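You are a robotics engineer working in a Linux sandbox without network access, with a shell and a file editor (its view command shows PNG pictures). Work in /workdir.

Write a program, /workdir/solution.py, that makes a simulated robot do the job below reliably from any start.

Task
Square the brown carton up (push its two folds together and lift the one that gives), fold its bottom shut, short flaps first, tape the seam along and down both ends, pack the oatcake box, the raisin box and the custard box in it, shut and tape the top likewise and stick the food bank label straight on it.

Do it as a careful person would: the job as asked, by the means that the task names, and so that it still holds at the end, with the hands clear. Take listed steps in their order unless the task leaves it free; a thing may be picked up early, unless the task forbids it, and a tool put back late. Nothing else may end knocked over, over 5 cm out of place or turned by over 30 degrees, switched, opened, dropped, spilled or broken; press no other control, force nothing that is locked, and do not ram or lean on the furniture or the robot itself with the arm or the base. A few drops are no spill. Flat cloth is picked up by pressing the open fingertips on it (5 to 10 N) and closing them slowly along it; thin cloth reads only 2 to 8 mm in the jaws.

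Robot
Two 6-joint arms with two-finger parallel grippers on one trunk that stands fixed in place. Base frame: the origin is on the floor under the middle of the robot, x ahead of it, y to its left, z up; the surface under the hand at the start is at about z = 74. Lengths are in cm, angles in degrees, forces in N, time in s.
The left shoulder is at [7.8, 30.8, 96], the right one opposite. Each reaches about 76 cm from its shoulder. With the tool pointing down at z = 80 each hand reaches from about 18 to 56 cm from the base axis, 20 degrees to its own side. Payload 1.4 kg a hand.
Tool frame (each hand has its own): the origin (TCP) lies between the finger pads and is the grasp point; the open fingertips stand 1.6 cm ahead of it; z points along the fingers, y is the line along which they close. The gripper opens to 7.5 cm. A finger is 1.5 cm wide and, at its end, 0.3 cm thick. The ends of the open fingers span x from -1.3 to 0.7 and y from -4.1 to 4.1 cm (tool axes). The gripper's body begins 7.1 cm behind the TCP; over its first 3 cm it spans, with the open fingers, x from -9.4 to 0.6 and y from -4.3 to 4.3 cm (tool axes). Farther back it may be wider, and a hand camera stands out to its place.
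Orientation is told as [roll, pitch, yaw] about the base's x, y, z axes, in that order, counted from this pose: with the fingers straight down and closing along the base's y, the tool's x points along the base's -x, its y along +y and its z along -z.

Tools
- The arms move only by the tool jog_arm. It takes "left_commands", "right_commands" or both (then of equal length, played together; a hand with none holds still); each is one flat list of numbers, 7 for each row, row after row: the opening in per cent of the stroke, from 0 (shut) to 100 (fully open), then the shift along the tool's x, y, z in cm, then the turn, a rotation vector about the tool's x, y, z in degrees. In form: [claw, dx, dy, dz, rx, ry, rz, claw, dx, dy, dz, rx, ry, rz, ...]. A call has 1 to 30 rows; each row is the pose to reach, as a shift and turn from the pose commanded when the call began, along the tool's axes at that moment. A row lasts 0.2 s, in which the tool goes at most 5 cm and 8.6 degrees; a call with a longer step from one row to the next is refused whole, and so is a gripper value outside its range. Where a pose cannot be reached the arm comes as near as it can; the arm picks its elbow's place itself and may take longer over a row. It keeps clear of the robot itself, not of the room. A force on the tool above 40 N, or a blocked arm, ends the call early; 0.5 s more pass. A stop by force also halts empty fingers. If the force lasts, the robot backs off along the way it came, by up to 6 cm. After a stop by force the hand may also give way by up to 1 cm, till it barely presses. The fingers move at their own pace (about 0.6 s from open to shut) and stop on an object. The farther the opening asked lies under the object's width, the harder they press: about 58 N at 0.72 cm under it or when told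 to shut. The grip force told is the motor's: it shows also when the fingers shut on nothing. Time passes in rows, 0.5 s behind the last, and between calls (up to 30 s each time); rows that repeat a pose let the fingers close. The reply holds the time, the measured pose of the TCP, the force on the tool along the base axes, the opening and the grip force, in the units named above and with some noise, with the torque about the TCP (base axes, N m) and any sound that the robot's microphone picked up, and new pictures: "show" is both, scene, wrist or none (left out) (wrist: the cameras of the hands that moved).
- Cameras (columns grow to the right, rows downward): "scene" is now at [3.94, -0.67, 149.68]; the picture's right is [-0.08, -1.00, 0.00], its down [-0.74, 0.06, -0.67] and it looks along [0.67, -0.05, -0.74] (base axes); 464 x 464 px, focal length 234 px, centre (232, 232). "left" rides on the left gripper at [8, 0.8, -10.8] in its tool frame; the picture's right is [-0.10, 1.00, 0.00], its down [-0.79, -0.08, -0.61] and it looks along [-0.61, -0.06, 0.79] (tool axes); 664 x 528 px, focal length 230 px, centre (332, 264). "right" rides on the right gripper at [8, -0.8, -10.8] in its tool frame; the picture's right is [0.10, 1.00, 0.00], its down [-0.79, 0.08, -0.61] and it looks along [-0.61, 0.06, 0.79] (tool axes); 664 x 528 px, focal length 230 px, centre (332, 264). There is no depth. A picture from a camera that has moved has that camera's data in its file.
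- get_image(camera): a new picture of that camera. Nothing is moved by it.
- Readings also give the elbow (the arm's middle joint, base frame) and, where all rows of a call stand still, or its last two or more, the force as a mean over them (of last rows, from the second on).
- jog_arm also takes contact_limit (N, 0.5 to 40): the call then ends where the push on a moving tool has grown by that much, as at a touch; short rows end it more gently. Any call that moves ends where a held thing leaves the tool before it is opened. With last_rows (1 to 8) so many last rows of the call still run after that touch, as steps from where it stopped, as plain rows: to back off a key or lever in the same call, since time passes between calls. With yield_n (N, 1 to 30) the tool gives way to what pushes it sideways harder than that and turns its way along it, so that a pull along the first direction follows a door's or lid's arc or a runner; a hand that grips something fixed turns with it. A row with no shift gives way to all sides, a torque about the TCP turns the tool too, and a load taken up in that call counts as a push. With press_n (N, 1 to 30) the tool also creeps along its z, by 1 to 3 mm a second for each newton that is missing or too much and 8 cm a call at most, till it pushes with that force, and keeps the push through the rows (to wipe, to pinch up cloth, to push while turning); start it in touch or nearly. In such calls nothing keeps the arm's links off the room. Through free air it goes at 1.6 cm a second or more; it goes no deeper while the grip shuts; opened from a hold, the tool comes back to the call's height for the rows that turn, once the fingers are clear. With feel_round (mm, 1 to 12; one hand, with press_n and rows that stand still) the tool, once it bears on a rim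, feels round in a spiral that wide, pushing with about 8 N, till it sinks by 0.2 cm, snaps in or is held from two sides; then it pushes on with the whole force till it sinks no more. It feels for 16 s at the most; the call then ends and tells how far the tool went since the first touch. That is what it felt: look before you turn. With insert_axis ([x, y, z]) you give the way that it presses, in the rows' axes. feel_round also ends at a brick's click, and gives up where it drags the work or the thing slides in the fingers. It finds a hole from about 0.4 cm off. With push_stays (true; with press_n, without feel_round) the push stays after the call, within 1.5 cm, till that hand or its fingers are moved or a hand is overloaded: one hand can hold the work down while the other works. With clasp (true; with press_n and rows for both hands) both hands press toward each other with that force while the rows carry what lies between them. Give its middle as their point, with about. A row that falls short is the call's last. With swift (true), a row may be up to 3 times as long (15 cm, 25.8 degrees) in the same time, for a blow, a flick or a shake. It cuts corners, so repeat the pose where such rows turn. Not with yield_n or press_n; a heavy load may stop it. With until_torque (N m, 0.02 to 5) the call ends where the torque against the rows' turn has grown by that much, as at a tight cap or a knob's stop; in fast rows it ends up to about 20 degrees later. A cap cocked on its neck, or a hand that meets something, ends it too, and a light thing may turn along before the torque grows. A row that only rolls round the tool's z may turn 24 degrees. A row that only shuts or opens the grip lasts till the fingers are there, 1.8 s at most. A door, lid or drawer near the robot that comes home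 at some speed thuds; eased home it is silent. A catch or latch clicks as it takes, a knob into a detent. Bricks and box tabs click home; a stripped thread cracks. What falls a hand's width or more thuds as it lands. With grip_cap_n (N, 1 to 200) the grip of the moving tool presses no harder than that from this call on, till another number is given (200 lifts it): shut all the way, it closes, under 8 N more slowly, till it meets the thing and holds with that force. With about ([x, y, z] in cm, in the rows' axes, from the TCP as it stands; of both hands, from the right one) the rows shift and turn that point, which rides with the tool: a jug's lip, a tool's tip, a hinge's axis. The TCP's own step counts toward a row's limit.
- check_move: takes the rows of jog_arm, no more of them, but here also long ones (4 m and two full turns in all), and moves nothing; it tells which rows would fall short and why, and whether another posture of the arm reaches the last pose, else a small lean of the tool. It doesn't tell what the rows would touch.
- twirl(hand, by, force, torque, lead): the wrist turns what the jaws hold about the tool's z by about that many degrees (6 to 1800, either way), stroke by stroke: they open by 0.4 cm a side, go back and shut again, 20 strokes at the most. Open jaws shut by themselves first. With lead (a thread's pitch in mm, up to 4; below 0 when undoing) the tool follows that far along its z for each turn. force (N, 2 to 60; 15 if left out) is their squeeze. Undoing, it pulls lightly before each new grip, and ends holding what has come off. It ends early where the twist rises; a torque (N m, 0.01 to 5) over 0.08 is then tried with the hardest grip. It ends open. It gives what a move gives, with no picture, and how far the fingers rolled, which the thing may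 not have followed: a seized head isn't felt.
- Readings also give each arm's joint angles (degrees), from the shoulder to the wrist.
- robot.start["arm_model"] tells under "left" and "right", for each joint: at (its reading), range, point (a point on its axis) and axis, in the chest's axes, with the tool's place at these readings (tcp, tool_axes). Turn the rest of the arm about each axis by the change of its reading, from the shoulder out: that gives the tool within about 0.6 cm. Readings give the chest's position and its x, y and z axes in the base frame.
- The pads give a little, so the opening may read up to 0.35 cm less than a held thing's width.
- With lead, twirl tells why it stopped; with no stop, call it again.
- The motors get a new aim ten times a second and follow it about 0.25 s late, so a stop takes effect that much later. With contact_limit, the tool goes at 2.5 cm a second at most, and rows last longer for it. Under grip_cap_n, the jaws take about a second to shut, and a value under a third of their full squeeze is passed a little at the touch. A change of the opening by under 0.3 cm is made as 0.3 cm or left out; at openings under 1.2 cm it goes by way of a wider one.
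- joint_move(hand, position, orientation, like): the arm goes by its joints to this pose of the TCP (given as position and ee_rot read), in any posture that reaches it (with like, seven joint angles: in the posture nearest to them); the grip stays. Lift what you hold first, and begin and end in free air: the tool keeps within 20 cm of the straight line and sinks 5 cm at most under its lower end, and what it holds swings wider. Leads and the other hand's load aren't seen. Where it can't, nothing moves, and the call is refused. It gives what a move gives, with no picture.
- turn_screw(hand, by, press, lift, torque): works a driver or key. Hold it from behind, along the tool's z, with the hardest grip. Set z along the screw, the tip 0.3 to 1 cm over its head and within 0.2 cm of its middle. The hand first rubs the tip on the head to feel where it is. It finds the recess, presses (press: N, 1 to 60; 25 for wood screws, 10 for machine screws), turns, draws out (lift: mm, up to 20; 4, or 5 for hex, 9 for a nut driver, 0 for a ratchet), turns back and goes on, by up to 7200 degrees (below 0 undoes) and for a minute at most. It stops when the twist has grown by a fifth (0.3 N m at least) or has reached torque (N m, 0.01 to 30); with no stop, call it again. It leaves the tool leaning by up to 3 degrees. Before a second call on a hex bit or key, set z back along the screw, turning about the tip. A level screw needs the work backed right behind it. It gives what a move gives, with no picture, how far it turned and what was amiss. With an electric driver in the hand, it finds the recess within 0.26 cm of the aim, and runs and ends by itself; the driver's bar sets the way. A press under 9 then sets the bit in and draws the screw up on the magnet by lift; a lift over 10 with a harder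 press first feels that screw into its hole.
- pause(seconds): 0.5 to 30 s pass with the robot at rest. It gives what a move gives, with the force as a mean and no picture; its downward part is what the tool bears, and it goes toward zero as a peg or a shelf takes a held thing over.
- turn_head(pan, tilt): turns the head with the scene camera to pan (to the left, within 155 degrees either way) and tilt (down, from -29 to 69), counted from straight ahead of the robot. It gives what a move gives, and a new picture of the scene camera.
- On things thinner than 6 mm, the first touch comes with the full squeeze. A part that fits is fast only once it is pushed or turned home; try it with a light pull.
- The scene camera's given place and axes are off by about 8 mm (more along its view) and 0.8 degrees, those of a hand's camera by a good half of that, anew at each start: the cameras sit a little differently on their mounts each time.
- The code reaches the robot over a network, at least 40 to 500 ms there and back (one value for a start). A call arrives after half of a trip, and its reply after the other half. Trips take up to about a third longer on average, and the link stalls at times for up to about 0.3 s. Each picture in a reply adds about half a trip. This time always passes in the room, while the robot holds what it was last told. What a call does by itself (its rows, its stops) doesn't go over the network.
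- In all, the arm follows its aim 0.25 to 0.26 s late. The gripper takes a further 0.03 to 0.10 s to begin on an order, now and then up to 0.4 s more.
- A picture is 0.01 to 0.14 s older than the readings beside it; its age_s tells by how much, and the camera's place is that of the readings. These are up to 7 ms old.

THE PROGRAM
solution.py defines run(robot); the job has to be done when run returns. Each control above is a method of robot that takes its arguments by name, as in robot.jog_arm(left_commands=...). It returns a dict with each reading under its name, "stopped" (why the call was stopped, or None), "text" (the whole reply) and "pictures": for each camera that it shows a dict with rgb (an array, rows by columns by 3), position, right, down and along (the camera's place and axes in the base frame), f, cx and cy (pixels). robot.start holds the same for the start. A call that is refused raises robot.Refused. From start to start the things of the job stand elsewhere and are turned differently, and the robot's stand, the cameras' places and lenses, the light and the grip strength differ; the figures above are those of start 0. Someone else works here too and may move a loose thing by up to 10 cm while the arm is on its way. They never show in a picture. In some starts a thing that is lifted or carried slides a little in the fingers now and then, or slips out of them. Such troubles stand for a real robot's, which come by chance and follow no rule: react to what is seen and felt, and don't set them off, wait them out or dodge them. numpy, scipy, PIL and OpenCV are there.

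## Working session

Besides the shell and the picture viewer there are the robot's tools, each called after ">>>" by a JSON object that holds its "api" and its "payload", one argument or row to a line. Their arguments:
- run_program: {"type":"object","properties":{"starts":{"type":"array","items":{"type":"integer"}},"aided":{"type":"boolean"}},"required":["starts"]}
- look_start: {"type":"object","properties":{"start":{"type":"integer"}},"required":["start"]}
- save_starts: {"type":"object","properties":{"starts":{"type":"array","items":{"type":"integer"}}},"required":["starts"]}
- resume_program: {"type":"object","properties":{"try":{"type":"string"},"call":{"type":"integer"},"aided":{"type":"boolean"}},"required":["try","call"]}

Start 0 reads:
t: 0.0
left_position: [28.42, 42.66, 95.36]
left_ee_rot: [0.1, 0.4, 0.2]
left_force: [0.1, 0.3, 0.0]
left_wrist_torque: [0.02, 0.0, -0.01]
left_grip_width: 7.49
left_finger_force: 0.1
left_joint angles: [-25.1, 5.9, 0.0, 104.5, 69.9, 90.3, -24.9]
left_elbow: [10.29, 32.01, 122.29]
right_position: [34.15, -19.65, 95.61]
right_ee_rot: [0.8, -0.3, 0.2]
right_force: [0.7, 0.3, -0.2]
right_wrist_torque: [-0.01, -0.02, -0.01]
right_grip_width: 7.49
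right_finger_force: 0.0
right_joint angles: [17.3, 15.0, 0.0, 93.0, 71.5, 89.3, 17.1]
right_elbow: [14.41, -27.4, 121.5]
chest position: [0.0, -0.0, 96.0]
chest axes: [[1.0, 0.0, 0.0], [0.0, 1.0, 0.0], [0.0, 0.0, 1.0]]
head pan, tilt: [-4.5, 48.1]
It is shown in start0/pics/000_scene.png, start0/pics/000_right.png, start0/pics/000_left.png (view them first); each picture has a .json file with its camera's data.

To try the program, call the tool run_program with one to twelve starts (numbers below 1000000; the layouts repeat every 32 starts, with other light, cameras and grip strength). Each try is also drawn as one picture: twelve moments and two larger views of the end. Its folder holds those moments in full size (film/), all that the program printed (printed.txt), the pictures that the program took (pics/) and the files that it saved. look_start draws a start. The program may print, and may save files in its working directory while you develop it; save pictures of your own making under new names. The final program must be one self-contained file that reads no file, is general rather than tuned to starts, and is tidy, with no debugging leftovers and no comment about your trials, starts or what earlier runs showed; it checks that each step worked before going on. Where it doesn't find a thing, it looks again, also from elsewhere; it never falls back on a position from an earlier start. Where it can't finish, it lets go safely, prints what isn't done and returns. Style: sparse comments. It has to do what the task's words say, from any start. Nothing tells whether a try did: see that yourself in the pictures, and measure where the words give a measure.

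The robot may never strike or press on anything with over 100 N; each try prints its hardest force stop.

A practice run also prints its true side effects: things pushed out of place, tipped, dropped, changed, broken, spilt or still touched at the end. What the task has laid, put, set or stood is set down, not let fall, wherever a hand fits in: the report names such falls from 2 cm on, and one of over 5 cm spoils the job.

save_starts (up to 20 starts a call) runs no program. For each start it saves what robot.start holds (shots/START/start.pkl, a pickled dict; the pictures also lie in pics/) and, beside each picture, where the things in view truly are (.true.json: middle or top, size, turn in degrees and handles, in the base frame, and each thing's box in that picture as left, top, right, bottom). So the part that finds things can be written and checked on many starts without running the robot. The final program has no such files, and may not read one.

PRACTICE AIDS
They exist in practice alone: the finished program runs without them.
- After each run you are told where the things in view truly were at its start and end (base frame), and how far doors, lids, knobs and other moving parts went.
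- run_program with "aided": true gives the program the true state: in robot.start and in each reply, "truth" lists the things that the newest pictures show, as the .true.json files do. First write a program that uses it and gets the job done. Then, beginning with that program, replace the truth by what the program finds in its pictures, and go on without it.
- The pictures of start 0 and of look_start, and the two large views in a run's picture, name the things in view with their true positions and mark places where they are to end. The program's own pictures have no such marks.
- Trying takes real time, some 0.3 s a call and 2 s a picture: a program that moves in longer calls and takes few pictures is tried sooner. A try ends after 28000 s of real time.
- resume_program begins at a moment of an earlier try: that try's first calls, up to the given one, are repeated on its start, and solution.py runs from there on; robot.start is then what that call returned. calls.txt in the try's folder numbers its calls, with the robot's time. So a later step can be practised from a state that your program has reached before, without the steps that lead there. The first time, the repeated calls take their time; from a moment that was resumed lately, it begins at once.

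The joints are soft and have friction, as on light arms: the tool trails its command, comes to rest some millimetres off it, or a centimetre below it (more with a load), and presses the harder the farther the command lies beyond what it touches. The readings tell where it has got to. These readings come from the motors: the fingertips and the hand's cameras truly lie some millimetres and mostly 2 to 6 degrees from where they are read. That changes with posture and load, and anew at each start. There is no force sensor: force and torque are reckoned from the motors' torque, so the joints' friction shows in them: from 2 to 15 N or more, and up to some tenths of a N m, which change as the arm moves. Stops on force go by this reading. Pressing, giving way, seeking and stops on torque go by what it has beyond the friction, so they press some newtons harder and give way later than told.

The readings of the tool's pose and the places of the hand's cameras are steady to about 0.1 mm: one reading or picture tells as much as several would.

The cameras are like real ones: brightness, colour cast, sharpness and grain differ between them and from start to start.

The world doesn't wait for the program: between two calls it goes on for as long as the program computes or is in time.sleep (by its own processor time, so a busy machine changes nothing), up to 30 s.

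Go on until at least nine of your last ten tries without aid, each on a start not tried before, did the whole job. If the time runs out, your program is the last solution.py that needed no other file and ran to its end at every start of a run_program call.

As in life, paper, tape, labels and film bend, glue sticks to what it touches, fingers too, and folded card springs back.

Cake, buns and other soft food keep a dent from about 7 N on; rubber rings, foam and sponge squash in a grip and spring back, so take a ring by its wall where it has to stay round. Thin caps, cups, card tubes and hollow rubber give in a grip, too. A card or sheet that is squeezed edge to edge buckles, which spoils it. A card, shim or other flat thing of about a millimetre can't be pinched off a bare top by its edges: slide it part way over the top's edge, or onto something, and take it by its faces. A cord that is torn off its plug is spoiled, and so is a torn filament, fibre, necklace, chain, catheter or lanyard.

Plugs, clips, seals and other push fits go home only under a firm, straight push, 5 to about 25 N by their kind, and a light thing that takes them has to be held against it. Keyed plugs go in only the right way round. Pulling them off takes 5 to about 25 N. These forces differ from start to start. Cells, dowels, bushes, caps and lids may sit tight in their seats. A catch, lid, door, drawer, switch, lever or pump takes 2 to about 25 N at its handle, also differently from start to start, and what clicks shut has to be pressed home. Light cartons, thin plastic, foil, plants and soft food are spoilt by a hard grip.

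```bash
cd /workdir; ls -laR . | head -50; cat start0/pics/*.json; nproc; free -g; python3 -V
```

```text
.:
total 16
drwxr-xr-x  4 agent agent 4096 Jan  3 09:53 .
drwxr-xr-x 22 root  root  4096 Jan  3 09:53 ..
drwxr-xr-x  2 agent agent 4096 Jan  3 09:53 pics
drwxr-xr-x  3 agent agent 4096 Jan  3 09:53 start0

./pics:
total 8
drwxr-xr-x 2 agent agent 4096 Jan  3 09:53 .
drwxr-xr-x 4 agent agent 4096 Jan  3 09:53 ..

./start0:
total 12
drwxr-xr-x 3 agent agent 4096 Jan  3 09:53 .
drwxr-xr-x 4 agent agent 4096 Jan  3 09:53 ..
drwxr-xr-x 2 agent agent 4096 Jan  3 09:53 pics

./start0/pics:
total 1500
drwxr-xr-x 2 agent agent   4096 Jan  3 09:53 .
drwxr-xr-x 3 agent agent   4096 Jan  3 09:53 ..
-rw-r--r-- 1 agent agent    195 Jan  1  1970 000_left.json
-rw-r--r-- 1 agent agent 531601 Jan  1  1970 000_left.png
-rw-r--r-- 1 agent agent    196 Jan  1  1970 000_right.json
-rw-r--r-- 1 agent agent 601395 Jan  1  1970 000_right.png
-rw-r--r-- 1 agent agent    195 Jan  1  1970 000_scene.json
-rw-r--r-- 1 agent agent 378937 Jan  1  1970 000_scene.png
{"position": [20.27, 43.38, 106.14], "right": [0.0951, 0.9955, 0.0019], "down": [0.7913, -0.0768, 0.6067], "along": [0.604, -0.0562, -0.795], "f": 230.4, "cx": 332.0, "cy": 264.0, "age_s": 0.023}{"position": [26.14, -20.47, 106.25], "right": [-0.0995, 0.9949, 0.0141], "down": [0.7841, 0.0698, 0.6167], "along": [0.6126, 0.0724, -0.7871], "f": 230.4, "cx": 332.0, "cy": 264.0, "age_s": 0.02}{"position": [3.94, -0.67, 149.68], "right": [-0.0776, -0.997, 0.0], "down": [-0.7426, 0.0578, -0.6672], "along": [0.6652, -0.0518, -0.7449], "f": 233.6, "cx": 232.0, "cy": 232.0, "age_s": 0.044}2
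               total        used        free      shared  buff/cache   available
Mem:               3           0           3           0           0           3
Swap:              0           0           0
Python 3.13.15
```

View /workdir/start0/pics/000_scene.png

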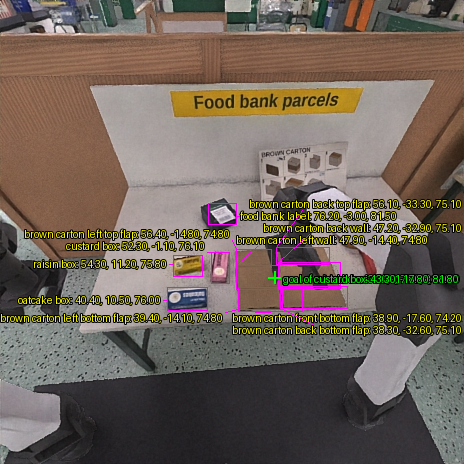

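View /workdir/start0/pics/000_right.png

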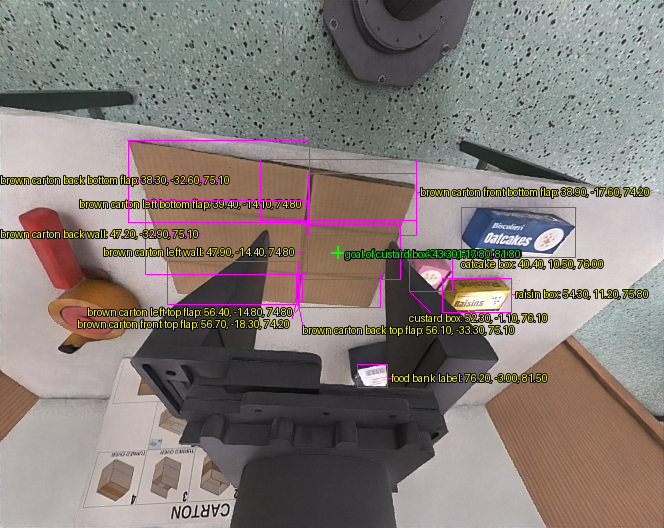

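View /workdir/start0/pics/000_left.png

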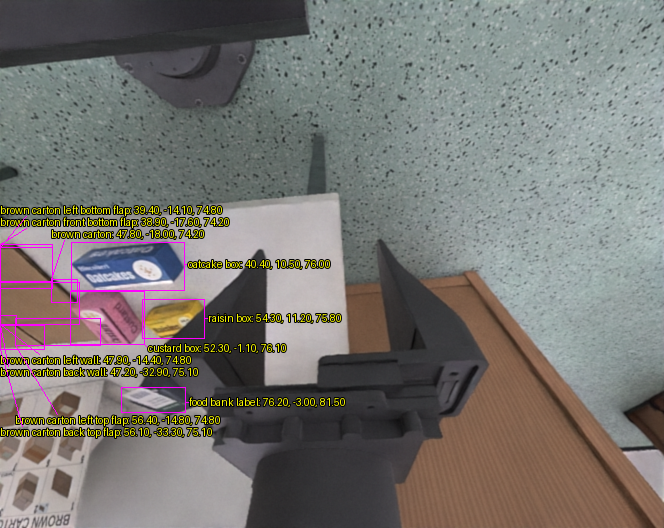

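>>> {"api": "save_starts", "payload": {
  "starts": [0,1,2,3,4,5,6,7,8,9,10,11,12,13,14,15]
}}

```text
shots/0: start.pkl, pics/000_scene.true.json, pics/000_right.true.json, pics/000_left.true.json
shots/1: start.pkl, pics/000_scene.true.json, pics/000_right.true.json, pics/000_left.true.json
shots/2: start.pkl, pics/000_scene.true.json, pics/000_right.true.json, pics/000_left.true.json
shots/3: start.pkl, pics/000_scene.true.json, pics/000_right.true.json, pics/000_left.true.json
shots/4: start.pkl, pics/000_scene.true.json, pics/000_right.true.json, pics/000_left.true.json
shots/5: start.pkl, pics/000_scene.true.json, pics/000_right.true.json, pics/000_left.true.json
shots/6: start.pkl, pics/000_scene.true.json, pics/000_right.true.json, pics/000_left.true.json
shots/7: start.pkl, pics/000_scene.true.json, pics/000_right.true.json, pics/000_left.true.json
shots/8: start.pkl, pics/000_scene.true.json, pics/000_right.true.json, pics/000_left.true.json
shots/9: start.pkl, pics/000_scene.true.json, pics/000_right.true.json, pics/000_left.true.json
shots/10: start.pkl, pics/000_scene.true.json, pics/000_right.true.json, pics/000_left.true.json
shots/11: start.pkl, pics/000_scene.true.json, pics/000_right.true.json, pics/000_left.true.json
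shots/12: start.pkl, pics/000_scene.true.json, pics/000_right.true.json, pics/000_left.true.json
shots/13: start.pkl, pics/000_scene.true.json, pics/000_right.true.json, pics/000_left.true.json
shots/14: start.pkl, pics/000_scene.true.json, pics/000_right.true.json, pics/000_left.true.json
shots/15: start.pkl, pics/000_scene.true.json, pics/000_right.true.json, pics/000_left.true.json
```

```bash
cd /workdir; ls -la shots/0 shots/0/pics; for f in shots/0/pics/*.true.json; do echo $f; python3 -c "
import json,sys
d=json.load(open('$f'))
print(type(d))
for x in (d if isinstance(d,list) else d.items()): print(x)
"; done; python3 -c "
import pickle
d=pickle.load(open('shots/0/start.pkl','rb'))
for k,v in d.items():
    if k=='pictures':
        for c,p in v.items(): print(c,{a:(b if a!='rgb' else b.shape) for a,b in p.items()})
    else: print(k,':',v)
"
```

```text
shots/0:
total 2704
drwxr-xr-x  3 agent agent    4096 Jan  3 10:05 .
drwxr-xr-x 18 agent agent    4096 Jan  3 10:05 ..
drwxr-xr-x  2 agent agent    4096 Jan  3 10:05 pics
-rw-r--r--  1 agent agent 2754115 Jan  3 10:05 start.pkl

shots/0/pics:
total 1448
drwxr-xr-x 2 agent agent   4096 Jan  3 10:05 .
drwxr-xr-x 3 agent agent   4096 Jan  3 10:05 ..
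-rw-r--r-- 1 agent agent    195 Jan  1  1970 000_left.json
-rw-r--r-- 1 agent agent 510769 Jan  1  1970 000_left.png
-rw-r--r-- 1 agent agent   2781 Jan  1  1970 000_left.true.json
-rw-r--r-- 1 agent agent    196 Jan  1  1970 000_right.json
-rw-r--r-- 1 agent agent 563854 Jan  1  1970 000_right.png
-rw-r--r-- 1 agent agent   2830 Jan  1  1970 000_right.true.json
-rw-r--r-- 1 agent agent    195 Jan  1  1970 000_scene.json
-rw-r--r-- 1 agent agent 369415 Jan  1  1970 000_scene.png
-rw-r--r-- 1 agent agent   2801 Jan  1  1970 000_scene.true.json
shots/0/pics/000_left.true.json
<class 'dict'>
('time_s', 0.0)
('things', [{'name': 'brown carton', 'centre': [47.8, -18.0, 74.2], 'size': [22.0, 10.1, 0.4], 'yaw': -92.0, 'tilt': 0, 'foot_top_z': [74.0, 74.3], 'box': [51, 279, 77, 302]}, {'name': 'oatcake box', 'centre': [40.4, 10.5, 76.0], 'size': [13.0, 5.6, 4.0], 'yaw': 91.0, 'tilt': 0, 'foot_top_z': [74.0, 78.0], 'box': [71, 242, 184, 290]}, {'name': 'brown carton inside', 'top': [43.3, -17.8, 81.8], 'size': [20.8, 13.8], 'yaw': -92.0}, {'name': 'raisin box', 'centre': [54.3, 11.2, 75.8], 'size': [10.0, 5.4, 3.6], 'yaw': 98.0, 'tilt': 0, 'foot_top_z': [74.0, 77.6], 'box': [142, 299, 204, 338]}, {'name': 'custard box', 'centre': [52.3, -1.1, 76.1], 'size': [11.0, 5.5, 4.2], 'yaw': 171.0, 'tilt': 0, 'foot_top_z': [74.0, 78.2], 'box': [70, 291, 144, 344]}, {'name': 'food bank label', 'centre': [76.2, -3.0, 81.5], 'size': [7.6, 11.4, 0.0], 'yaw': -64.0, 'tilt': 0, 'foot_top_z': [81.4, 81.6], 'box': [121, 387, 185, 412]}, {'name': 'brown carton front bottom flap', 'centre': [38.9, -17.6, 74.2], 'handles': [[36.1, -13.9, 74.2]], 'moves': 'turns', 'axis': [0.04, 1.0, 0.0], 'pivot': [42.7, -17.8, 74.2], 'now': 0.0, 'shut_open': [90.0, 0.0], 'box': [0, 244, 52, 281]}, {'name': 'brown carton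 left bottom flap', 'centre': [39.4, -14.1, 74.8], 'handles': [[36.4, -16.4, 74.9]], 'moves': 'turns', 'axis': [-0.04, -1.0, 0.03], 'pivot': [43.3, -14.3, 74.8], 'now': 0.0, 'shut_open': [90.0, 0.0], 'box': [0, 247, 52, 288]}, {'name': 'brown carton back bottom flap', 'centre': [38.3, -32.6, 75.1], 'handles': [[35.2, -36.0, 75.1]], 'moves': 'turns', 'axis': [-0.04, -1.0, 0.0], 'pivot': [42.1, -32.7, 75.1], 'now': 0.0, 'shut_open': [90.0, 0.0]}, {'name': 'brown carton left wall', 'centre': [47.9, -14.4, 74.8], 'moves': 'turns', 'axis': [-1.0, 0.04, 0.0], 'pivot': [47.6, -21.9, 74.9], 'now': 2.0, 'shut_open': [90.0, 0.0], 'box': [0, 282, 79, 324]}, {'name': 'brown carton back wall', 'centre': [47.2, -32.9, 75.1], 'moves': 'turns', 'axis': [-1.0, 0.04, 0.0], 'pivot': [46.8, -43.9, 74.9], 'now': 178.0, 'shut_open': [90.0, 0.0], 'box': [0, 315, 16, 325]}, {'name': 'brown carton left top flap', 'centre': [56.4, -14.8, 74.8], 'handles': [[59.4, -14.9, 74.8]], 'moves': 'turns', 'axis': [0.04, 1.0, -0.03], 'pivot': [52.6, -14.6, 74.8], 'now': 0.0, 'shut_open': [90.0, 0.0], 'box': [15, 318, 100, 345]}, {'name': 'brown carton front top flap', 'centre': [56.7, -18.3, 74.2], 'handles': [[59.6, -18.4, 74.2]], 'moves': 'turns', 'axis': [-0.04, -1.0, 0.0], 'pivot': [52.8, -18.2, 74.2], 'now': 0.0, 'shut_open': [90.0, 0.0]}, {'name': 'brown carton back top flap', 'centre': [56.1, -33.3, 75.1], 'handles': [[59.0, -33.4, 75.1]], 'moves': 'turns', 'axis': [0.04, 1.0, 0.0], 'pivot': [52.3, -33.1, 75.1], 'now': 0.0, 'shut_open': [90.0, 0.0], 'box': [0, 325, 44, 349]}])
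shots/0/pics/000_right.true.json
<class 'dict'>
('time_s', 0.0)
('things', [{'name': 'brown carton', 'centre': [47.8, -18.0, 74.2], 'size': [22.0, 10.1, 0.4], 'yaw': -92.0, 'tilt': 0, 'foot_top_z': [74.0, 74.3]}, {'name': 'oatcake box', 'centre': [40.4, 10.5, 76.0], 'size': [13.0, 5.6, 4.0], 'yaw': 91.0, 'tilt': 0, 'foot_top_z': [74.0, 78.0], 'box': [461, 207, 575, 257]}, {'name': 'brown carton inside', 'top': [43.3, -17.8, 81.8], 'size': [20.8, 13.8], 'yaw': -92.0}, {'name': 'raisin box', 'centre': [54.3, 11.2, 75.8], 'size': [10.0, 5.4, 3.6], 'yaw': 98.0, 'tilt': 0, 'foot_top_z': [74.0, 77.6], 'box': [442, 278, 511, 312]}, {'name': 'custard box', 'centre': [52.3, -1.1, 76.1], 'size': [11.0, 5.5, 4.2], 'yaw': 171.0, 'tilt': 0, 'foot_top_z': [74.0, 78.2], 'box': [409, 251, 452, 291]}, {'name': 'food bank label', 'centre': [76.2, -3.0, 81.5], 'size': [7.6, 11.4, 0.0], 'yaw': -64.0, 'tilt': 0, 'foot_top_z': [81.4, 81.6], 'box': [357, 364, 387, 387]}, {'name': 'brown carton front bottom flap', 'centre': [38.9, -17.6, 74.2], 'handles': [[36.1, -13.9, 74.2]], 'moves': 'turns', 'axis': [0.04, 1.0, 0.0], 'pivot': [42.7, -17.8, 74.2], 'now': 0.0, 'shut_open': [90.0, 0.0], 'box': [260, 159, 416, 220]}, {'name': 'brown carton left bottom flap', 'centre': [39.4, -14.1, 74.8], 'handles': [[36.4, -16.4, 74.9]], 'moves': 'turns', 'axis': [-0.04, -1.0, 0.03], 'pivot': [43.3, -14.3, 74.8], 'now': 0.0, 'shut_open': [90.0, 0.0], 'box': [308, 173, 416, 235]}, {'name': 'brown carton back bottom flap', 'centre': [38.3, -32.6, 75.1], 'handles': [[35.2, -36.0, 75.1]], 'moves': 'turns', 'axis': [-0.04, -1.0, 0.0], 'pivot': [42.1, -32.7, 75.1], 'now': 0.0, 'shut_open': [90.0, 0.0], 'box': [128, 140, 309, 222]}, {'name': 'brown carton left wall', 'centre': [47.9, -14.4, 74.8], 'moves': 'turns', 'axis':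 [-1.0, 0.04, 0.0], 'pivot': [47.6, -21.9, 74.9], 'now': 2.0, 'shut_open': [90.0, 0.0], 'box': [301, 224, 400, 279]}, {'name': 'brown carton back wall', 'centre': [47.2, -32.9, 75.1], 'moves': 'turns', 'axis': [-1.0, 0.04, 0.0], 'pivot': [46.8, -43.9, 74.9], 'now': 178.0, 'shut_open': [90.0, 0.0], 'box': [145, 200, 307, 274]}, {'name': 'brown carton left top flap', 'centre': [56.4, -14.8, 74.8], 'handles': [[59.4, -14.9, 74.8]], 'moves': 'turns', 'axis': [0.04, 1.0, -0.03], 'pivot': [52.6, -14.6, 74.8], 'now': 0.0, 'shut_open': [90.0, 0.0], 'box': [299, 273, 380, 307]}, {'name': 'brown carton front top flap', 'centre': [56.7, -18.3, 74.2], 'handles': [[59.6, -18.4, 74.2]], 'moves': 'turns', 'axis': [-0.04, -1.0, 0.0], 'pivot': [52.8, -18.2, 74.2], 'now': 0.0, 'shut_open': [90.0, 0.0], 'box': [296, 273, 302, 301]}, {'name': 'brown carton back top flap', 'centre': [56.1, -33.3, 75.1], 'handles': [[59.0, -33.4, 75.1]], 'moves': 'turns', 'axis': [0.04, 1.0, 0.0], 'pivot': [52.3, -33.1, 75.1], 'now': 0.0, 'shut_open': [90.0, 0.0], 'box': [167, 261, 298, 304]}])
shots/0/pics/000_scene.true.json
<class 'dict'>
('time_s', 0.0)
('things', [{'name': 'brown carton', 'centre': [47.8, -18.0, 74.2], 'size': [22.0, 10.1, 0.4], 'yaw': -92.0, 'tilt': 0, 'foot_top_z': [74.0, 74.3]}, {'name': 'oatcake box', 'centre': [40.4, 10.5, 76.0], 'size': [13.0, 5.6, 4.0], 'yaw': 91.0, 'tilt': 0, 'foot_top_z': [74.0, 78.0], 'box': [167, 287, 207, 310]}, {'name': 'brown carton inside', 'top': [43.3, -17.8, 81.8], 'size': [20.8, 13.8], 'yaw': -92.0}, {'name': 'raisin box', 'centre': [54.3, 11.2, 75.8], 'size': [10.0, 5.4, 3.6], 'yaw': 98.0, 'tilt': 0, 'foot_top_z': [74.0, 77.6], 'box': [173, 255, 202, 276]}, {'name': 'custard box', 'centre': [52.3, -1.1, 76.1], 'size': [11.0, 5.5, 4.2], 'yaw': 171.0, 'tilt':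 0, 'foot_top_z': [74.0, 78.2], 'box': [211, 252, 229, 283]}, {'name': 'food bank label', 'centre': [76.2, -3.0, 81.5], 'size': [7.6, 11.4, 0.0], 'yaw': -64.0, 'tilt': 0, 'foot_top_z': [81.4, 81.6], 'box': [208, 203, 236, 224]}, {'name': 'brown carton front bottom flap', 'centre': [38.9, -17.6, 74.2], 'handles': [[36.1, -13.9, 74.2]], 'moves': 'turns', 'axis': [0.04, 1.0, 0.0], 'pivot': [42.7, -17.8, 74.2], 'now': 0.0, 'shut_open': [90.0, 0.0], 'box': [238, 289, 302, 311]}, {'name': 'brown carton left bottom flap', 'centre': [39.4, -14.1, 74.8], 'handles': [[36.4, -16.4, 74.9]], 'moves': 'turns', 'axis': [-0.04, -1.0, 0.03], 'pivot': [43.3, -14.3, 74.8], 'now': 0.0, 'shut_open': [90.0, 0.0], 'box': [238, 287, 282, 309]}, {'name': 'brown carton back bottom flap', 'centre': [38.3, -32.6, 75.1], 'handles': [[35.2, -36.0, 75.1]], 'moves': 'turns', 'axis': [-0.04, -1.0, 0.0], 'pivot': [42.1, -32.7, 75.1], 'now': 0.0, 'shut_open': [90.0, 0.0], 'box': [280, 286, 347, 308]}, {'name': 'brown carton left wall', 'centre': [47.9, -14.4, 74.8], 'moves': 'turns', 'axis': [-1.0, 0.04, 0.0], 'pivot': [47.6, -21.9, 74.9], 'now': 2.0, 'shut_open': [90.0, 0.0], 'box': [236, 265, 279, 289]}, {'name': 'brown carton back wall', 'centre': [47.2, -32.9, 75.1], 'moves': 'turns', 'axis': [-1.0, 0.04, 0.0], 'pivot': [46.8, -43.9, 74.9], 'now': 178.0, 'shut_open': [90.0, 0.0], 'box': [278, 262, 340, 288]}, {'name': 'brown carton left top flap', 'centre': [56.4, -14.8, 74.8], 'handles': [[59.4, -14.9, 74.8]], 'moves': 'turns', 'axis': [0.04, 1.0, -0.03], 'pivot': [52.6, -14.6, 74.8], 'now': 0.0, 'shut_open': [90.0, 0.0], 'box': [236, 249, 271, 267]}, {'name': 'brown carton front top flap', 'centre': [56.7, -18.3, 74.2], 'handles': [[59.6, -18.4, 74.2]], 'moves': 'turns', 'axis': [-0.04, -1.0, 0.0],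 'pivot': [52.8, -18.2, 74.2], 'now': 0.0, 'shut_open': [90.0, 0.0]}, {'name': 'brown carton back top flap', 'centre': [56.1, -33.3, 75.1], 'handles': [[59.0, -33.4, 75.1]], 'moves': 'turns', 'axis': [0.04, 1.0, 0.0], 'pivot': [52.3, -33.1, 75.1], 'now': 0.0, 'shut_open': [90.0, 0.0], 'box': [276, 247, 329, 264]}])
stopped : None
text : t: 0.0
left_position: [28.42, 42.66, 95.36]
left_ee_rot: [0.1, 0.4, 0.2]
left_force: [0.1, 0.3, 0.0]
left_wrist_torque: [0.02, 0.0, -0.01]
left_grip_width: 7.49
left_finger_force: 0.1
left_joint angles: [-25.1, 5.9, 0.0, 104.5, 69.9, 90.3, -24.9]
left_elbow: [10.29, 32.01, 122.29]
right_position: [34.15, -19.65, 95.61]
right_ee_rot: [0.8, -0.3, 0.2]
right_force: [0.7, 0.3, -0.2]
right_wrist_torque: [-0.01, -0.02, -0.01]
right_grip_width: 7.49
right_finger_force: 0.0
right_joint angles: [17.3, 15.0, 0.0, 93.0, 71.5, 89.3, 17.1]
right_elbow: [14.41, -27.4, 121.5]
chest position: [0.0, -0.0, 96.0]
chest axes: [[1.0, 0.0, 0.0], [0.0, 1.0, 0.0], [0.0, 0.0, 1.0]]
head pan, tilt: [-4.5, 48.1]
t : 0.0
left_position : [28.42, 42.66, 95.36]
left_ee_rot : [0.1, 0.4, 0.2]
left_force : [0.1, 0.3, 0.0]
left_wrist_torque : [0.02, 0.0, -0.01]
left_grip_width : 7.49
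left_finger_force : 0.1
left_joint angles : [-25.1, 5.9, 0.0, 104.5, 69.9, 90.3, -24.9]
left_elbow : [10.29, 32.01, 122.29]
right_position : [34.15, -19.65, 95.61]
right_ee_rot : [0.8, -0.3, 0.2]
right_force : [0.7, 0.3, -0.2]
right_wrist_torque : [-0.01, -0.02, -0.01]
right_grip_width : 7.49
right_finger_force : 0.0
right_joint angles : [17.3, 15.0, 0.0, 93.0, 71.5, 89.3, 17.1]
right_elbow : [14.41, -27.4, 121.5]
chest position : [0.0, -0.0, 96.0]
chest axes : [[1.0, 0.0, 0.0], [0.0, 1.0, 0.0], [0.0, 0.0, 1.0]]
head pan, tilt : [-4.5, 48.1]
scene {'position': array([  3.94,  -0.67, 149.68]), 'right': array([-0.0776, -0.997 ,  0.    ]), 'down': array([-0.7426,  0.0578, -0.6672]), 'along': array([ 0.6652, -0.0518, -0.7449]), 'f': 233.6, 'cx': 232.0, 'cy': 232.0, 'age_s': 0.044, 'rgb': (464, 464, 3)}
right {'position': array([ 26.14, -20.47, 106.25]), 'right': array([-0.0995,  0.9949,  0.0141]), 'down': array([0.7841, 0.0698, 0.6167]), 'along': array([ 0.6126,  0.0724, -0.7871]), 'f': 230.4, 'cx': 332.0, 'cy': 264.0, 'age_s': 0.02, 'rgb': (528, 664, 3)}
left {'position': array([ 20.27,  43.38, 106.14]), 'right': array([0.0951, 0.9955, 0.0019]), 'down': array([ 0.7913, -0.0768,  0.6067]), 'along': array([ 0.604 , -0.0562, -0.795 ]), 'f': 230.4, 'cx': 332.0, 'cy': 264.0, 'age_s': 0.023, 'rgb': (528, 664, 3)}
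arm_model : {'left': {'at': [-25.14, 5.92, 0.0, 104.46, 69.89, 90.28, -24.94], 'range': [[-148.0, 173.0], [-88.0, 118.0], [0.0, 0.0], [2.0, 175.0], [-88.0, 88.0], [2.0, 178.0], [-118.0, 118.0]], 'point': [[6.0, 30.0, -4.09], [7.81, 30.85, 0.0], [7.81, 30.85, 0.0], [10.28, 32.0, 26.26], [32.96, 42.65, 23.35], [36.5, 44.32, 15.93], [32.9, 42.65, 12.42]], 'axis': [[0.0, 0.0, -1.0], [-0.4249, 0.9053, 0.0], [0.0, 0.0, 0.0], [-0.4249, 0.9053, 0.0], [-0.4249, 0.9053, 0.0], [0.9053, 0.4249, -0.0047], [0.0063, -0.0024, 1.0]], 'slides': [False, False, False, False, False, False, False], 'tcp': [28.42, 42.66, -0.65], 'tool_axes': [[-1.0, -0.0035, 0.0063], [-0.0035, 1.0, 0.0024], [-0.0063, 0.0024, -1.0]]}, 'right': {'at': [17.33, 14.96, 0.0, 93.03, 71.49, 89.29, 17.14], 'range': [[-148.0, 173.0], [-88.0, 118.0], [0.0, 0.0], [2.0, 175.0], [-88.0, 88.0], [2.0, 178.0], [-118.0, 118.0]], 'point': [[6.0, -30.0, -4.09], [7.91, -29.4, 0.0], [7.91, -29.4, 0.0], [14.42, -27.37, 25.5], [38.43, -19.88, 23.64], [42.26, -18.69, 16.28], [38.51, -19.81, 12.72]], 'axis': [[0.0, 0.0, 1.0], [-0.2978, 0.9546, 0.0], [0.0, 0.0, 0.0], [-0.2978, 0.9546, 0.0], [-0.2978, 0.9546, 0.0], [-0.9546, -0.2978, -0.009], [0.0049, 0.0145, -0.9999]], 'slides': [False, False, False, False, False, False, False], 'tcp': [34.18, -19.64, -0.4], 'tool_axes': [[-1.0, -0.0032, -0.005], [-0.0033, 0.9999, 0.0145], [0.0049, 0.0145, -0.9999]]}}
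```

>>> {"api": "save_starts", "payload": {
  "starts": [16,17,18,19,20,21,22,23,24,25,26,27,28,29,30,31]
}}

```text
shots/16: start.pkl, pics/000_scene.true.json, pics/000_right.true.json, pics/000_left.true.json
shots/17: start.pkl, pics/000_scene.true.json, pics/000_right.true.json, pics/000_left.true.json
shots/18: start.pkl, pics/000_scene.true.json, pics/000_right.true.json, pics/000_left.true.json
shots/19: start.pkl, pics/000_scene.true.json, pics/000_right.true.json, pics/000_left.true.json
shots/20: start.pkl, pics/000_scene.true.json, pics/000_right.true.json, pics/000_left.true.json
shots/21: start.pkl, pics/000_scene.true.json, pics/000_right.true.json, pics/000_left.true.json
shots/22: start.pkl, pics/000_scene.true.json, pics/000_right.true.json, pics/000_left.true.json
shots/23: start.pkl, pics/000_scene.true.json, pics/000_right.true.json, pics/000_left.true.json
shots/24: start.pkl, pics/000_scene.true.json, pics/000_right.true.json, pics/000_left.true.json
shots/25: start.pkl, pics/000_scene.true.json, pics/000_right.true.json, pics/000_left.true.json
shots/26: start.pkl, pics/000_scene.true.json, pics/000_right.true.json, pics/000_left.true.json
shots/27: start.pkl, pics/000_scene.true.json, pics/000_right.true.json, pics/000_left.true.json
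shots/28: start.pkl, pics/000_scene.true.json, pics/000_right.true.json, pics/000_left.true.json
shots/29: start.pkl, pics/000_scene.true.json, pics/000_right.true.json, pics/000_left.true.json
shots/30: start.pkl, pics/000_scene.true.json, pics/000_right.true.json, pics/000_left.true.json
shots/31: start.pkl, pics/000_scene.true.json, pics/000_right.true.json, pics/000_left.true.json
```

```bash
cd /workdir; mkdir -p tmp; cat > tmp/mont.py <<'E'
import sys
from PIL import Image, ImageDraw
def mont(files,out,cols,crop=None,scale=1,labels=None):
    ims=[]
    for i,f in enumerate(files):
        im=Image.open(f).convert('RGB')
        if crop: im=im.crop(crop)
        if scale!=1: im=im.resize((int(im.width*scale),int(im.height*scale)),Image.LANCZOS)
        d=ImageDraw.Draw(im); d.text((3,3),labels[i] if labels else f[-28:],fill=(255,255,0))
        ims.append(im)
    w=max(i.width for i in ims);h=max(i.height for i in ims)
    rows=(len(ims)+cols-1)//cols
    M=Image.new('RGB',(w*cols,h*rows))
    for k,im in enumerate(ims): M.paste(im,((k%cols)*w,(k//cols)*h))
    M.save(out)
E
python3 -c "
import sys; sys.path.insert(0,'tmp')
from mont import *
mont([f'shots/{i}/pics/000_scene.png' for i in range(16)],'tmp/m.png',4,crop=(60,110,420,370),scale=1.2,labels=[str(i) for i in range(16)])
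mont([f'shots/{i}/pics/000_scene.png' for i in range(16,32)],'tmp/m2.png',4,crop=(60,110,420,370),scale=1.2,labels=[str(i) for i in range(16,32)])
"
python3 -c "
import json
for i in range(32):
    T={}
    for c in ['scene','left','right']:
        for t in json.load(open(f'shots/{i}/pics/000_{c}.true.json'))['things']: T[t['name']]=t
    s=f'{i:2d} '
    for n in ['brown carton','oatcake box','raisin box','custard box','food bank label']:
        t=T.get(n)
        if t: s+=f\"{n[:4]} {t['centre']} {t['size']} {t['yaw']} | \"
    print(s, T['brown carton inside']['size'], [k for k in T if 'carton' not in k and 'box' not in k and 'label' not in k])
"
```

```text
 0 brow [47.8, -18.0, 74.2] [22.0, 10.1, 0.4] -92.0 | oatc [40.4, 10.5, 76.0] [13.0, 5.6, 4.0] 91.0 | rais [54.3, 11.2, 75.8] [10.0, 5.4, 3.6] 98.0 | cust [52.3, -1.1, 76.1] [11.0, 5.5, 4.2] 171.0 | food [76.2, -3.0, 81.5] [7.6, 11.4, 0.0] -64.0 |  [20.8, 13.8] []
 1 brow [52.0, -22.5, 74.2] [22.0, 10.1, 0.4] -90.0 | oatc [39.8, 3.3, 76.0] [13.0, 5.6, 4.0] 114.0 | rais [51.0, 0.0, 75.8] [10.0, 5.4, 3.6] -94.0 | cust [62.3, -0.7, 76.1] [11.0, 5.5, 4.2] -52.0 | food [74.0, -10.0, 81.5] [7.6, 11.4, 0.0] -90.0 |  [20.8, 13.8] []
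 2 brow [37.0, -12.5, 74.2] [22.0, 10.1, 0.4] -90.0 | oatc [26.3, 6.2, 76.0] [13.0, 5.6, 4.0] -99.0 | rais [37.3, 6.3, 75.8] [10.0, 5.4, 3.6] 72.0 | cust [48.2, 11.4, 76.1] [11.0, 5.5, 4.2] -106.0 | food [59.0, 0.0, 81.5] [7.6, 11.4, 0.0] -90.0 |  [20.8, 13.8] ['red tape gun']
 3 brow [47.0, -7.5, 74.2] [22.0, 10.1, 0.4] -90.0 | oatc [34.4, 17.0, 76.0] [13.0, 5.6, 4.0] 64.0 | rais [47.7, 17.2, 75.8] [10.0, 5.4, 3.6] 84.0 | cust [58.7, 15.9, 76.1] [11.0, 5.5, 4.2] -134.0 | food [69.0, 5.0, 81.5] [7.6, 11.4, 0.0] -90.0 |  [20.8, 13.8] ['red tape gun']
 4 brow [41.4, -18.0, 74.2] [22.0, 10.1, 0.4] -84.0 | oatc [39.7, 10.4, 76.0] [13.0, 5.6, 4.0] -120.0 | rais [51.1, 4.8, 75.8] [10.0, 5.4, 3.6] 99.0 | cust [63.1, 7.4, 76.1] [11.0, 5.5, 4.2] -34.0 | food [70.2, -11.2, 81.5] [7.6, 11.4, 0.0] -64.0 |  [20.8, 13.8] []
 5 brow [47.4, -6.6, 74.2] [22.0, 10.1, 0.4] -93.0 | oatc [38.2, 20.4, 76.0] [13.0, 5.6, 4.0] -72.0 | rais [48.5, 13.3, 75.8] [10.0, 5.4, 3.6] -81.0 | cust [50.9, 29.0, 76.1] [11.0, 5.5, 4.2] -107.0 | food [61.1, 10.3, 81.5] [7.6, 11.4, 0.0] -124.0 |  [20.8, 13.8] []
 6 brow [47.0, -2.5, 74.2] [22.0, 10.1, 0.4] -90.0 | oatc [35.4, 25.5, 76.0] [13.0, 5.6, 4.0] -80.0 | rais [46.4, 18.4, 75.8] [10.0, 5.4, 3.6] 4.0 | cust [53.7, 29.6, 76.1] [11.0, 5.5, 4.2] -5.0 | food [69.0, 10.0, 81.5] [7.6, 11.4, 0.0] -90.0 |  [20.8, 13.8] ['red tape gun']
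 7 brow [43.9, -6.9, 74.2] [22.0, 10.1, 0.4] -69.0 | oatc [40.3, 14.2, 76.0] [13.0, 5.6, 4.0] -96.0 | rais [49.7, 12.5, 75.8] [10.0, 5.4, 3.6] -80.0 | cust [57.1, 25.8, 76.1] [11.0, 5.5, 4.2] -90.0 | food [71.8, 12.7, 81.5] [7.6, 11.4, 0.0] -94.0 |  [20.8, 13.8] []
 8 brow [38.0, -4.2, 74.2] [22.0, 10.1, 0.4] -60.0 | oatc [31.1, 27.0, 76.0] [13.0, 5.6, 4.0] -86.0 | rais [40.2, 18.2, 75.8] [10.0, 5.4, 3.6] -109.0 | cust [51.5, 26.8, 76.1] [11.0, 5.5, 4.2] 120.0 | food [60.9, 8.3, 81.5] [7.6, 11.4, 0.0] -76.0 |  [20.8, 13.8] ['red tape gun']
 9 brow [45.9, -16.8, 74.2] [22.0, 10.1, 0.4] -54.0 | oatc [30.3, 14.3, 76.0] [13.0, 5.6, 4.0] -58.0 | rais [44.6, 18.2, 75.8] [10.0, 5.4, 3.6] -12.0 | cust [52.9, 5.4, 76.1] [11.0, 5.5, 4.2] 50.0 | food [66.7, 3.3, 81.5] [7.6, 11.4, 0.0] -73.0 |  [20.8, 13.8] ['red tape gun']
10 brow [40.7, -6.7, 74.2] [22.0, 10.1, 0.4] -90.0 | oatc [32.1, 23.4, 76.0] [13.0, 5.6, 4.0] 75.0 | rais [49.0, 11.6, 75.8] [10.0, 5.4, 3.6] -51.0 | cust [62.6, 16.8, 76.1] [11.0, 5.5, 4.2] 4.0 | food [64.0, 5.0, 81.5] [7.6, 11.4, 0.0] -90.0 |  [20.8, 13.8] ['red tape gun']
11 brow [45.6, -14.8, 74.2] [22.0, 10.1, 0.4] -91.0 | oatc [36.1, 19.6, 76.0] [13.0, 5.6, 4.0] -100.0 | rais [49.0, 6.6, 75.8] [10.0, 5.4, 3.6] 25.0 | cust [47.8, 21.0, 76.1] [11.0, 5.5, 4.2] -47.0 | food [70.5, 0.0, 81.5] [7.6, 11.4, 0.0] -110.0 |  [20.8, 13.8] []
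12 brow [42.0, -17.5, 74.2] [22.0, 10.1, 0.4] -90.0 | oatc [30.9, 6.3, 76.0] [13.0, 5.6, 4.0] -97.0 | rais [39.3, 7.3, 75.8] [10.0, 5.4, 3.6] -88.0 | cust [48.8, 7.8, 76.1] [11.0, 5.5, 4.2] -112.0 | food [64.0, -5.0, 81.5] [7.6, 11.4, 0.0] -90.0 |  [20.8, 13.8] ['red tape gun']
13 brow [42.0, -17.5, 74.2] [22.0, 10.1, 0.4] -90.0 | oatc [28.8, 11.6, 76.0] [13.0, 5.6, 4.0] -104.0 | rais [41.0, 5.0, 75.8] [10.0, 5.4, 3.6] -94.0 | cust [51.6, 9.0, 76.1] [11.0, 5.5, 4.2] 53.0 | food [64.0, -5.0, 81.5] [7.6, 11.4, 0.0] -90.0 |  [20.8, 13.8] ['red tape gun']
14 brow [42.0, -17.5, 74.2] [22.0, 10.1, 0.4] -90.0 | oatc [29.5, 14.3, 76.0] [13.0, 5.6, 4.0] -99.0 | rais [29.3, 1.9, 75.8] [10.0, 5.4, 3.6] -4.0 | cust [58.5, 7.7, 76.1] [11.0, 5.5, 4.2] 157.0 | food [64.0, -5.0, 81.5] [7.6, 11.4, 0.0] -90.0 |  [20.8, 13.8] ['red tape gun']
15 brow [48.8, -5.4, 74.2] [22.0, 10.1, 0.4] -80.0 | oatc [42.2, 23.3, 76.0] [13.0, 5.6, 4.0] 94.0 | rais [56.1, 13.5, 75.8] [10.0, 5.4, 3.6] -126.0 | cust [60.1, 26.1, 76.1] [11.0, 5.5, 4.2] -169.0 | food [76.7, 13.3, 81.5] [7.6, 11.4, 0.0] -120.0 |  [20.8, 13.8] []
16 oatc [44.0, 20.1, 76.0] [13.0, 5.6, 4.0] -78.0 | rais [47.1, 8.3, 75.8] [10.0, 5.4, 3.6] -179.0 | cust [62.5, 21.2, 76.1] [11.0, 5.5, 4.2] 148.0 | food [70.4, -1.5, 81.5] [7.6, 11.4, 0.0] -93.0 |  [20.8, 13.8] []
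17 brow [32.6, -13.0, 74.2] [22.0, 10.1, 0.4] -89.0 | oatc [25.5, 7.2, 76.0] [13.0, 5.6, 4.0] -102.0 | rais [37.7, 6.2, 75.8] [10.0, 5.4, 3.6] -94.0 | cust [53.7, 10.7, 76.1] [11.0, 5.5, 4.2] 171.0 | food [54.4, -7.9, 81.5] [7.6, 11.4, 0.0] -88.0 |  [20.8, 13.8] []
18 brow [38.9, -15.7, 74.2] [22.0, 10.1, 0.4] -97.0 | oatc [27.0, 14.4, 76.0] [13.0, 5.6, 4.0] 83.0 | rais [38.3, 5.5, 75.8] [10.0, 5.4, 3.6] -98.0 | cust [47.0, 7.4, 76.1] [11.0, 5.5, 4.2] -91.0 | food [59.6, 6.5, 81.5] [7.6, 11.4, 0.0] -56.0 |  [20.8, 13.8] ['red tape gun']
19 brow [36.5, -8.1, 74.2] [22.0, 10.1, 0.4] -59.0 | oatc [30.3, 15.9, 76.0] [13.0, 5.6, 4.0] -30.0 | rais [42.1, 22.5, 75.8] [10.0, 5.4, 3.6] -84.0 | cust [54.0, 16.6, 76.1] [11.0, 5.5, 4.2] -84.0 | food [67.9, 6.6, 81.5] [7.6, 11.4, 0.0] -65.0 |  [20.8, 13.8] ['red tape gun']
20 brow [44.6, -2.4, 74.2] [22.0, 10.1, 0.4] -70.0 | oatc [31.5, 18.4, 76.0] [13.0, 5.6, 4.0] -85.0 | rais [48.0, 25.7, 75.8] [10.0, 5.4, 3.6] -84.0 | cust [62.6, 20.6, 76.1] [11.0, 5.5, 4.2] 7.0 | food [63.3, 5.1, 81.5] [7.6, 11.4, 0.0] -59.0 |  [20.8, 13.8] ['red tape gun']
21 brow [45.4, -4.2, 74.2] [22.0, 10.1, 0.4] -64.0 | oatc [40.3, 24.4, 76.0] [13.0, 5.6, 4.0] 80.0 | rais [49.9, 17.3, 75.8] [10.0, 5.4, 3.6] -104.0 | cust [58.7, 22.5, 76.1] [11.0, 5.5, 4.2] -95.0 | food [71.2, 16.1, 81.5] [7.6, 11.4, 0.0] -119.0 |  [20.8, 13.8] ['red tape gun']
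22 brow [47.8, -13.4, 74.2] [22.0, 10.1, 0.4] -80.0 | oatc [30.9, 8.1, 76.0] [13.0, 5.6, 4.0] -90.0 | rais [39.5, 11.1, 75.8] [10.0, 5.4, 3.6] -74.0 | cust [50.5, 16.2, 76.1] [11.0, 5.5, 4.2] 100.0 | food [60.3, 7.9, 81.5] [7.6, 11.4, 0.0] -98.0 |  [20.8, 13.8] ['red tape gun']
23 brow [42.5, -16.5, 74.2] [22.0, 10.1, 0.4] -97.0 | oatc [31.3, 14.0, 76.0] [13.0, 5.6, 4.0] -79.0 | rais [41.6, 14.0, 75.8] [10.0, 5.4, 3.6] 64.0 | cust [54.3, 5.9, 76.1] [11.0, 5.5, 4.2] -113.0 | food [67.9, -2.6, 81.5] [7.6, 11.4, 0.0] -98.0 |  [20.8, 13.8] []
24 brow [45.4, -11.4, 74.2] [22.0, 10.1, 0.4] -92.0 | oatc [39.7, 21.1, 76.0] [13.0, 5.6, 4.0] 104.0 | rais [51.6, 23.8, 75.8] [10.0, 5.4, 3.6] -35.0 | cust [49.5, 10.4, 76.1] [11.0, 5.5, 4.2] 95.0 | food [64.8, 5.9, 81.5] [7.6, 11.4, 0.0] -73.0 |  [20.8, 13.8] ['red tape gun']
25 brow [34.1, -6.2, 74.2] [22.0, 10.1, 0.4] -88.0 | oatc [24.9, 30.9, 76.0] [13.0, 5.6, 4.0] -91.0 | rais [32.0, 16.7, 75.8] [10.0, 5.4, 3.6] 126.0 | cust [48.7, 24.4, 76.1] [11.0, 5.5, 4.2] -117.0 | food [57.3, 0.2, 81.5] [7.6, 11.4, 0.0] -92.0 |  [20.8, 13.8] ['red tape gun']
26 brow [53.4, -18.8, 74.2] [22.0, 10.1, 0.4] -93.0 | oatc [40.5, 10.1, 76.0] [13.0, 5.6, 4.0] -100.0 | rais [50.5, 3.6, 75.8] [10.0, 5.4, 3.6] 97.0 | cust [62.2, 10.8, 76.1] [11.0, 5.5, 4.2] 155.0 | food [71.4, -15.1, 81.5] [7.6, 11.4, 0.0] -88.0 |  [20.8, 13.8] []
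27 brow [43.8, -4.0, 74.2] [22.0, 10.1, 0.4] -91.0 | oatc [36.5, 20.0, 76.0] [13.0, 5.6, 4.0] -87.0 | rais [46.7, 25.9, 75.8] [10.0, 5.4, 3.6] 72.0 | cust [58.1, 17.8, 76.1] [11.0, 5.5, 4.2] 4.0 | food [69.0, 10.0, 81.5] [7.6, 11.4, 0.0] -90.0 |  [20.8, 13.8] ['red tape gun']
28 brow [37.7, -11.9, 74.2] [22.0, 10.1, 0.4] -71.0 | oatc [29.4, 19.5, 76.0] [13.0, 5.6, 4.0] -75.0 | rais [40.0, 16.4, 75.8] [10.0, 5.4, 3.6] 70.0 | cust [53.2, 11.6, 76.1] [11.0, 5.5, 4.2] -89.0 | food [66.8, 7.9, 81.5] [7.6, 11.4, 0.0] -102.0 |  [20.8, 13.8] []
29 brow [44.9, -2.4, 74.2] [22.0, 10.1, 0.4] -99.0 | oatc [30.9, 18.7, 76.0] [13.0, 5.6, 4.0] 97.0 | rais [41.6, 17.9, 75.8] [10.0, 5.4, 3.6] -70.0 | cust [52.7, 25.6, 76.1] [11.0, 5.5, 4.2] 123.0 | food [66.4, 20.6, 81.5] [7.6, 11.4, 0.0] -111.0 |  [20.8, 13.8] ['red tape gun']
30 brow [52.0, -12.5, 74.2] [22.0, 10.1, 0.4] -90.0 | oatc [40.5, 19.0, 76.0] [13.0, 5.6, 4.0] -124.0 | rais [53.2, 8.1, 75.8] [10.0, 5.4, 3.6] -132.0 | cust [68.5, 13.4, 76.1] [11.0, 5.5, 4.2] 50.0 | food [74.0, 0.0, 81.5] [7.6, 11.4, 0.0] -90.0 |  [20.8, 13.8] []
31 brow [48.5, -24.5, 74.2] [22.0, 10.1, 0.4] -79.0 | oatc [45.3, -1.9, 76.0] [13.0, 5.6, 4.0] -84.0 | rais [58.4, 13.8, 75.8] [10.0, 5.4, 3.6] 69.0 | cust [56.3, -2.8, 76.1] [11.0, 5.5, 4.2] 168.0 | food [70.1, -15.0, 81.5] [7.6, 11.4, 0.0] -87.0 |  [20.8, 13.8] []
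```

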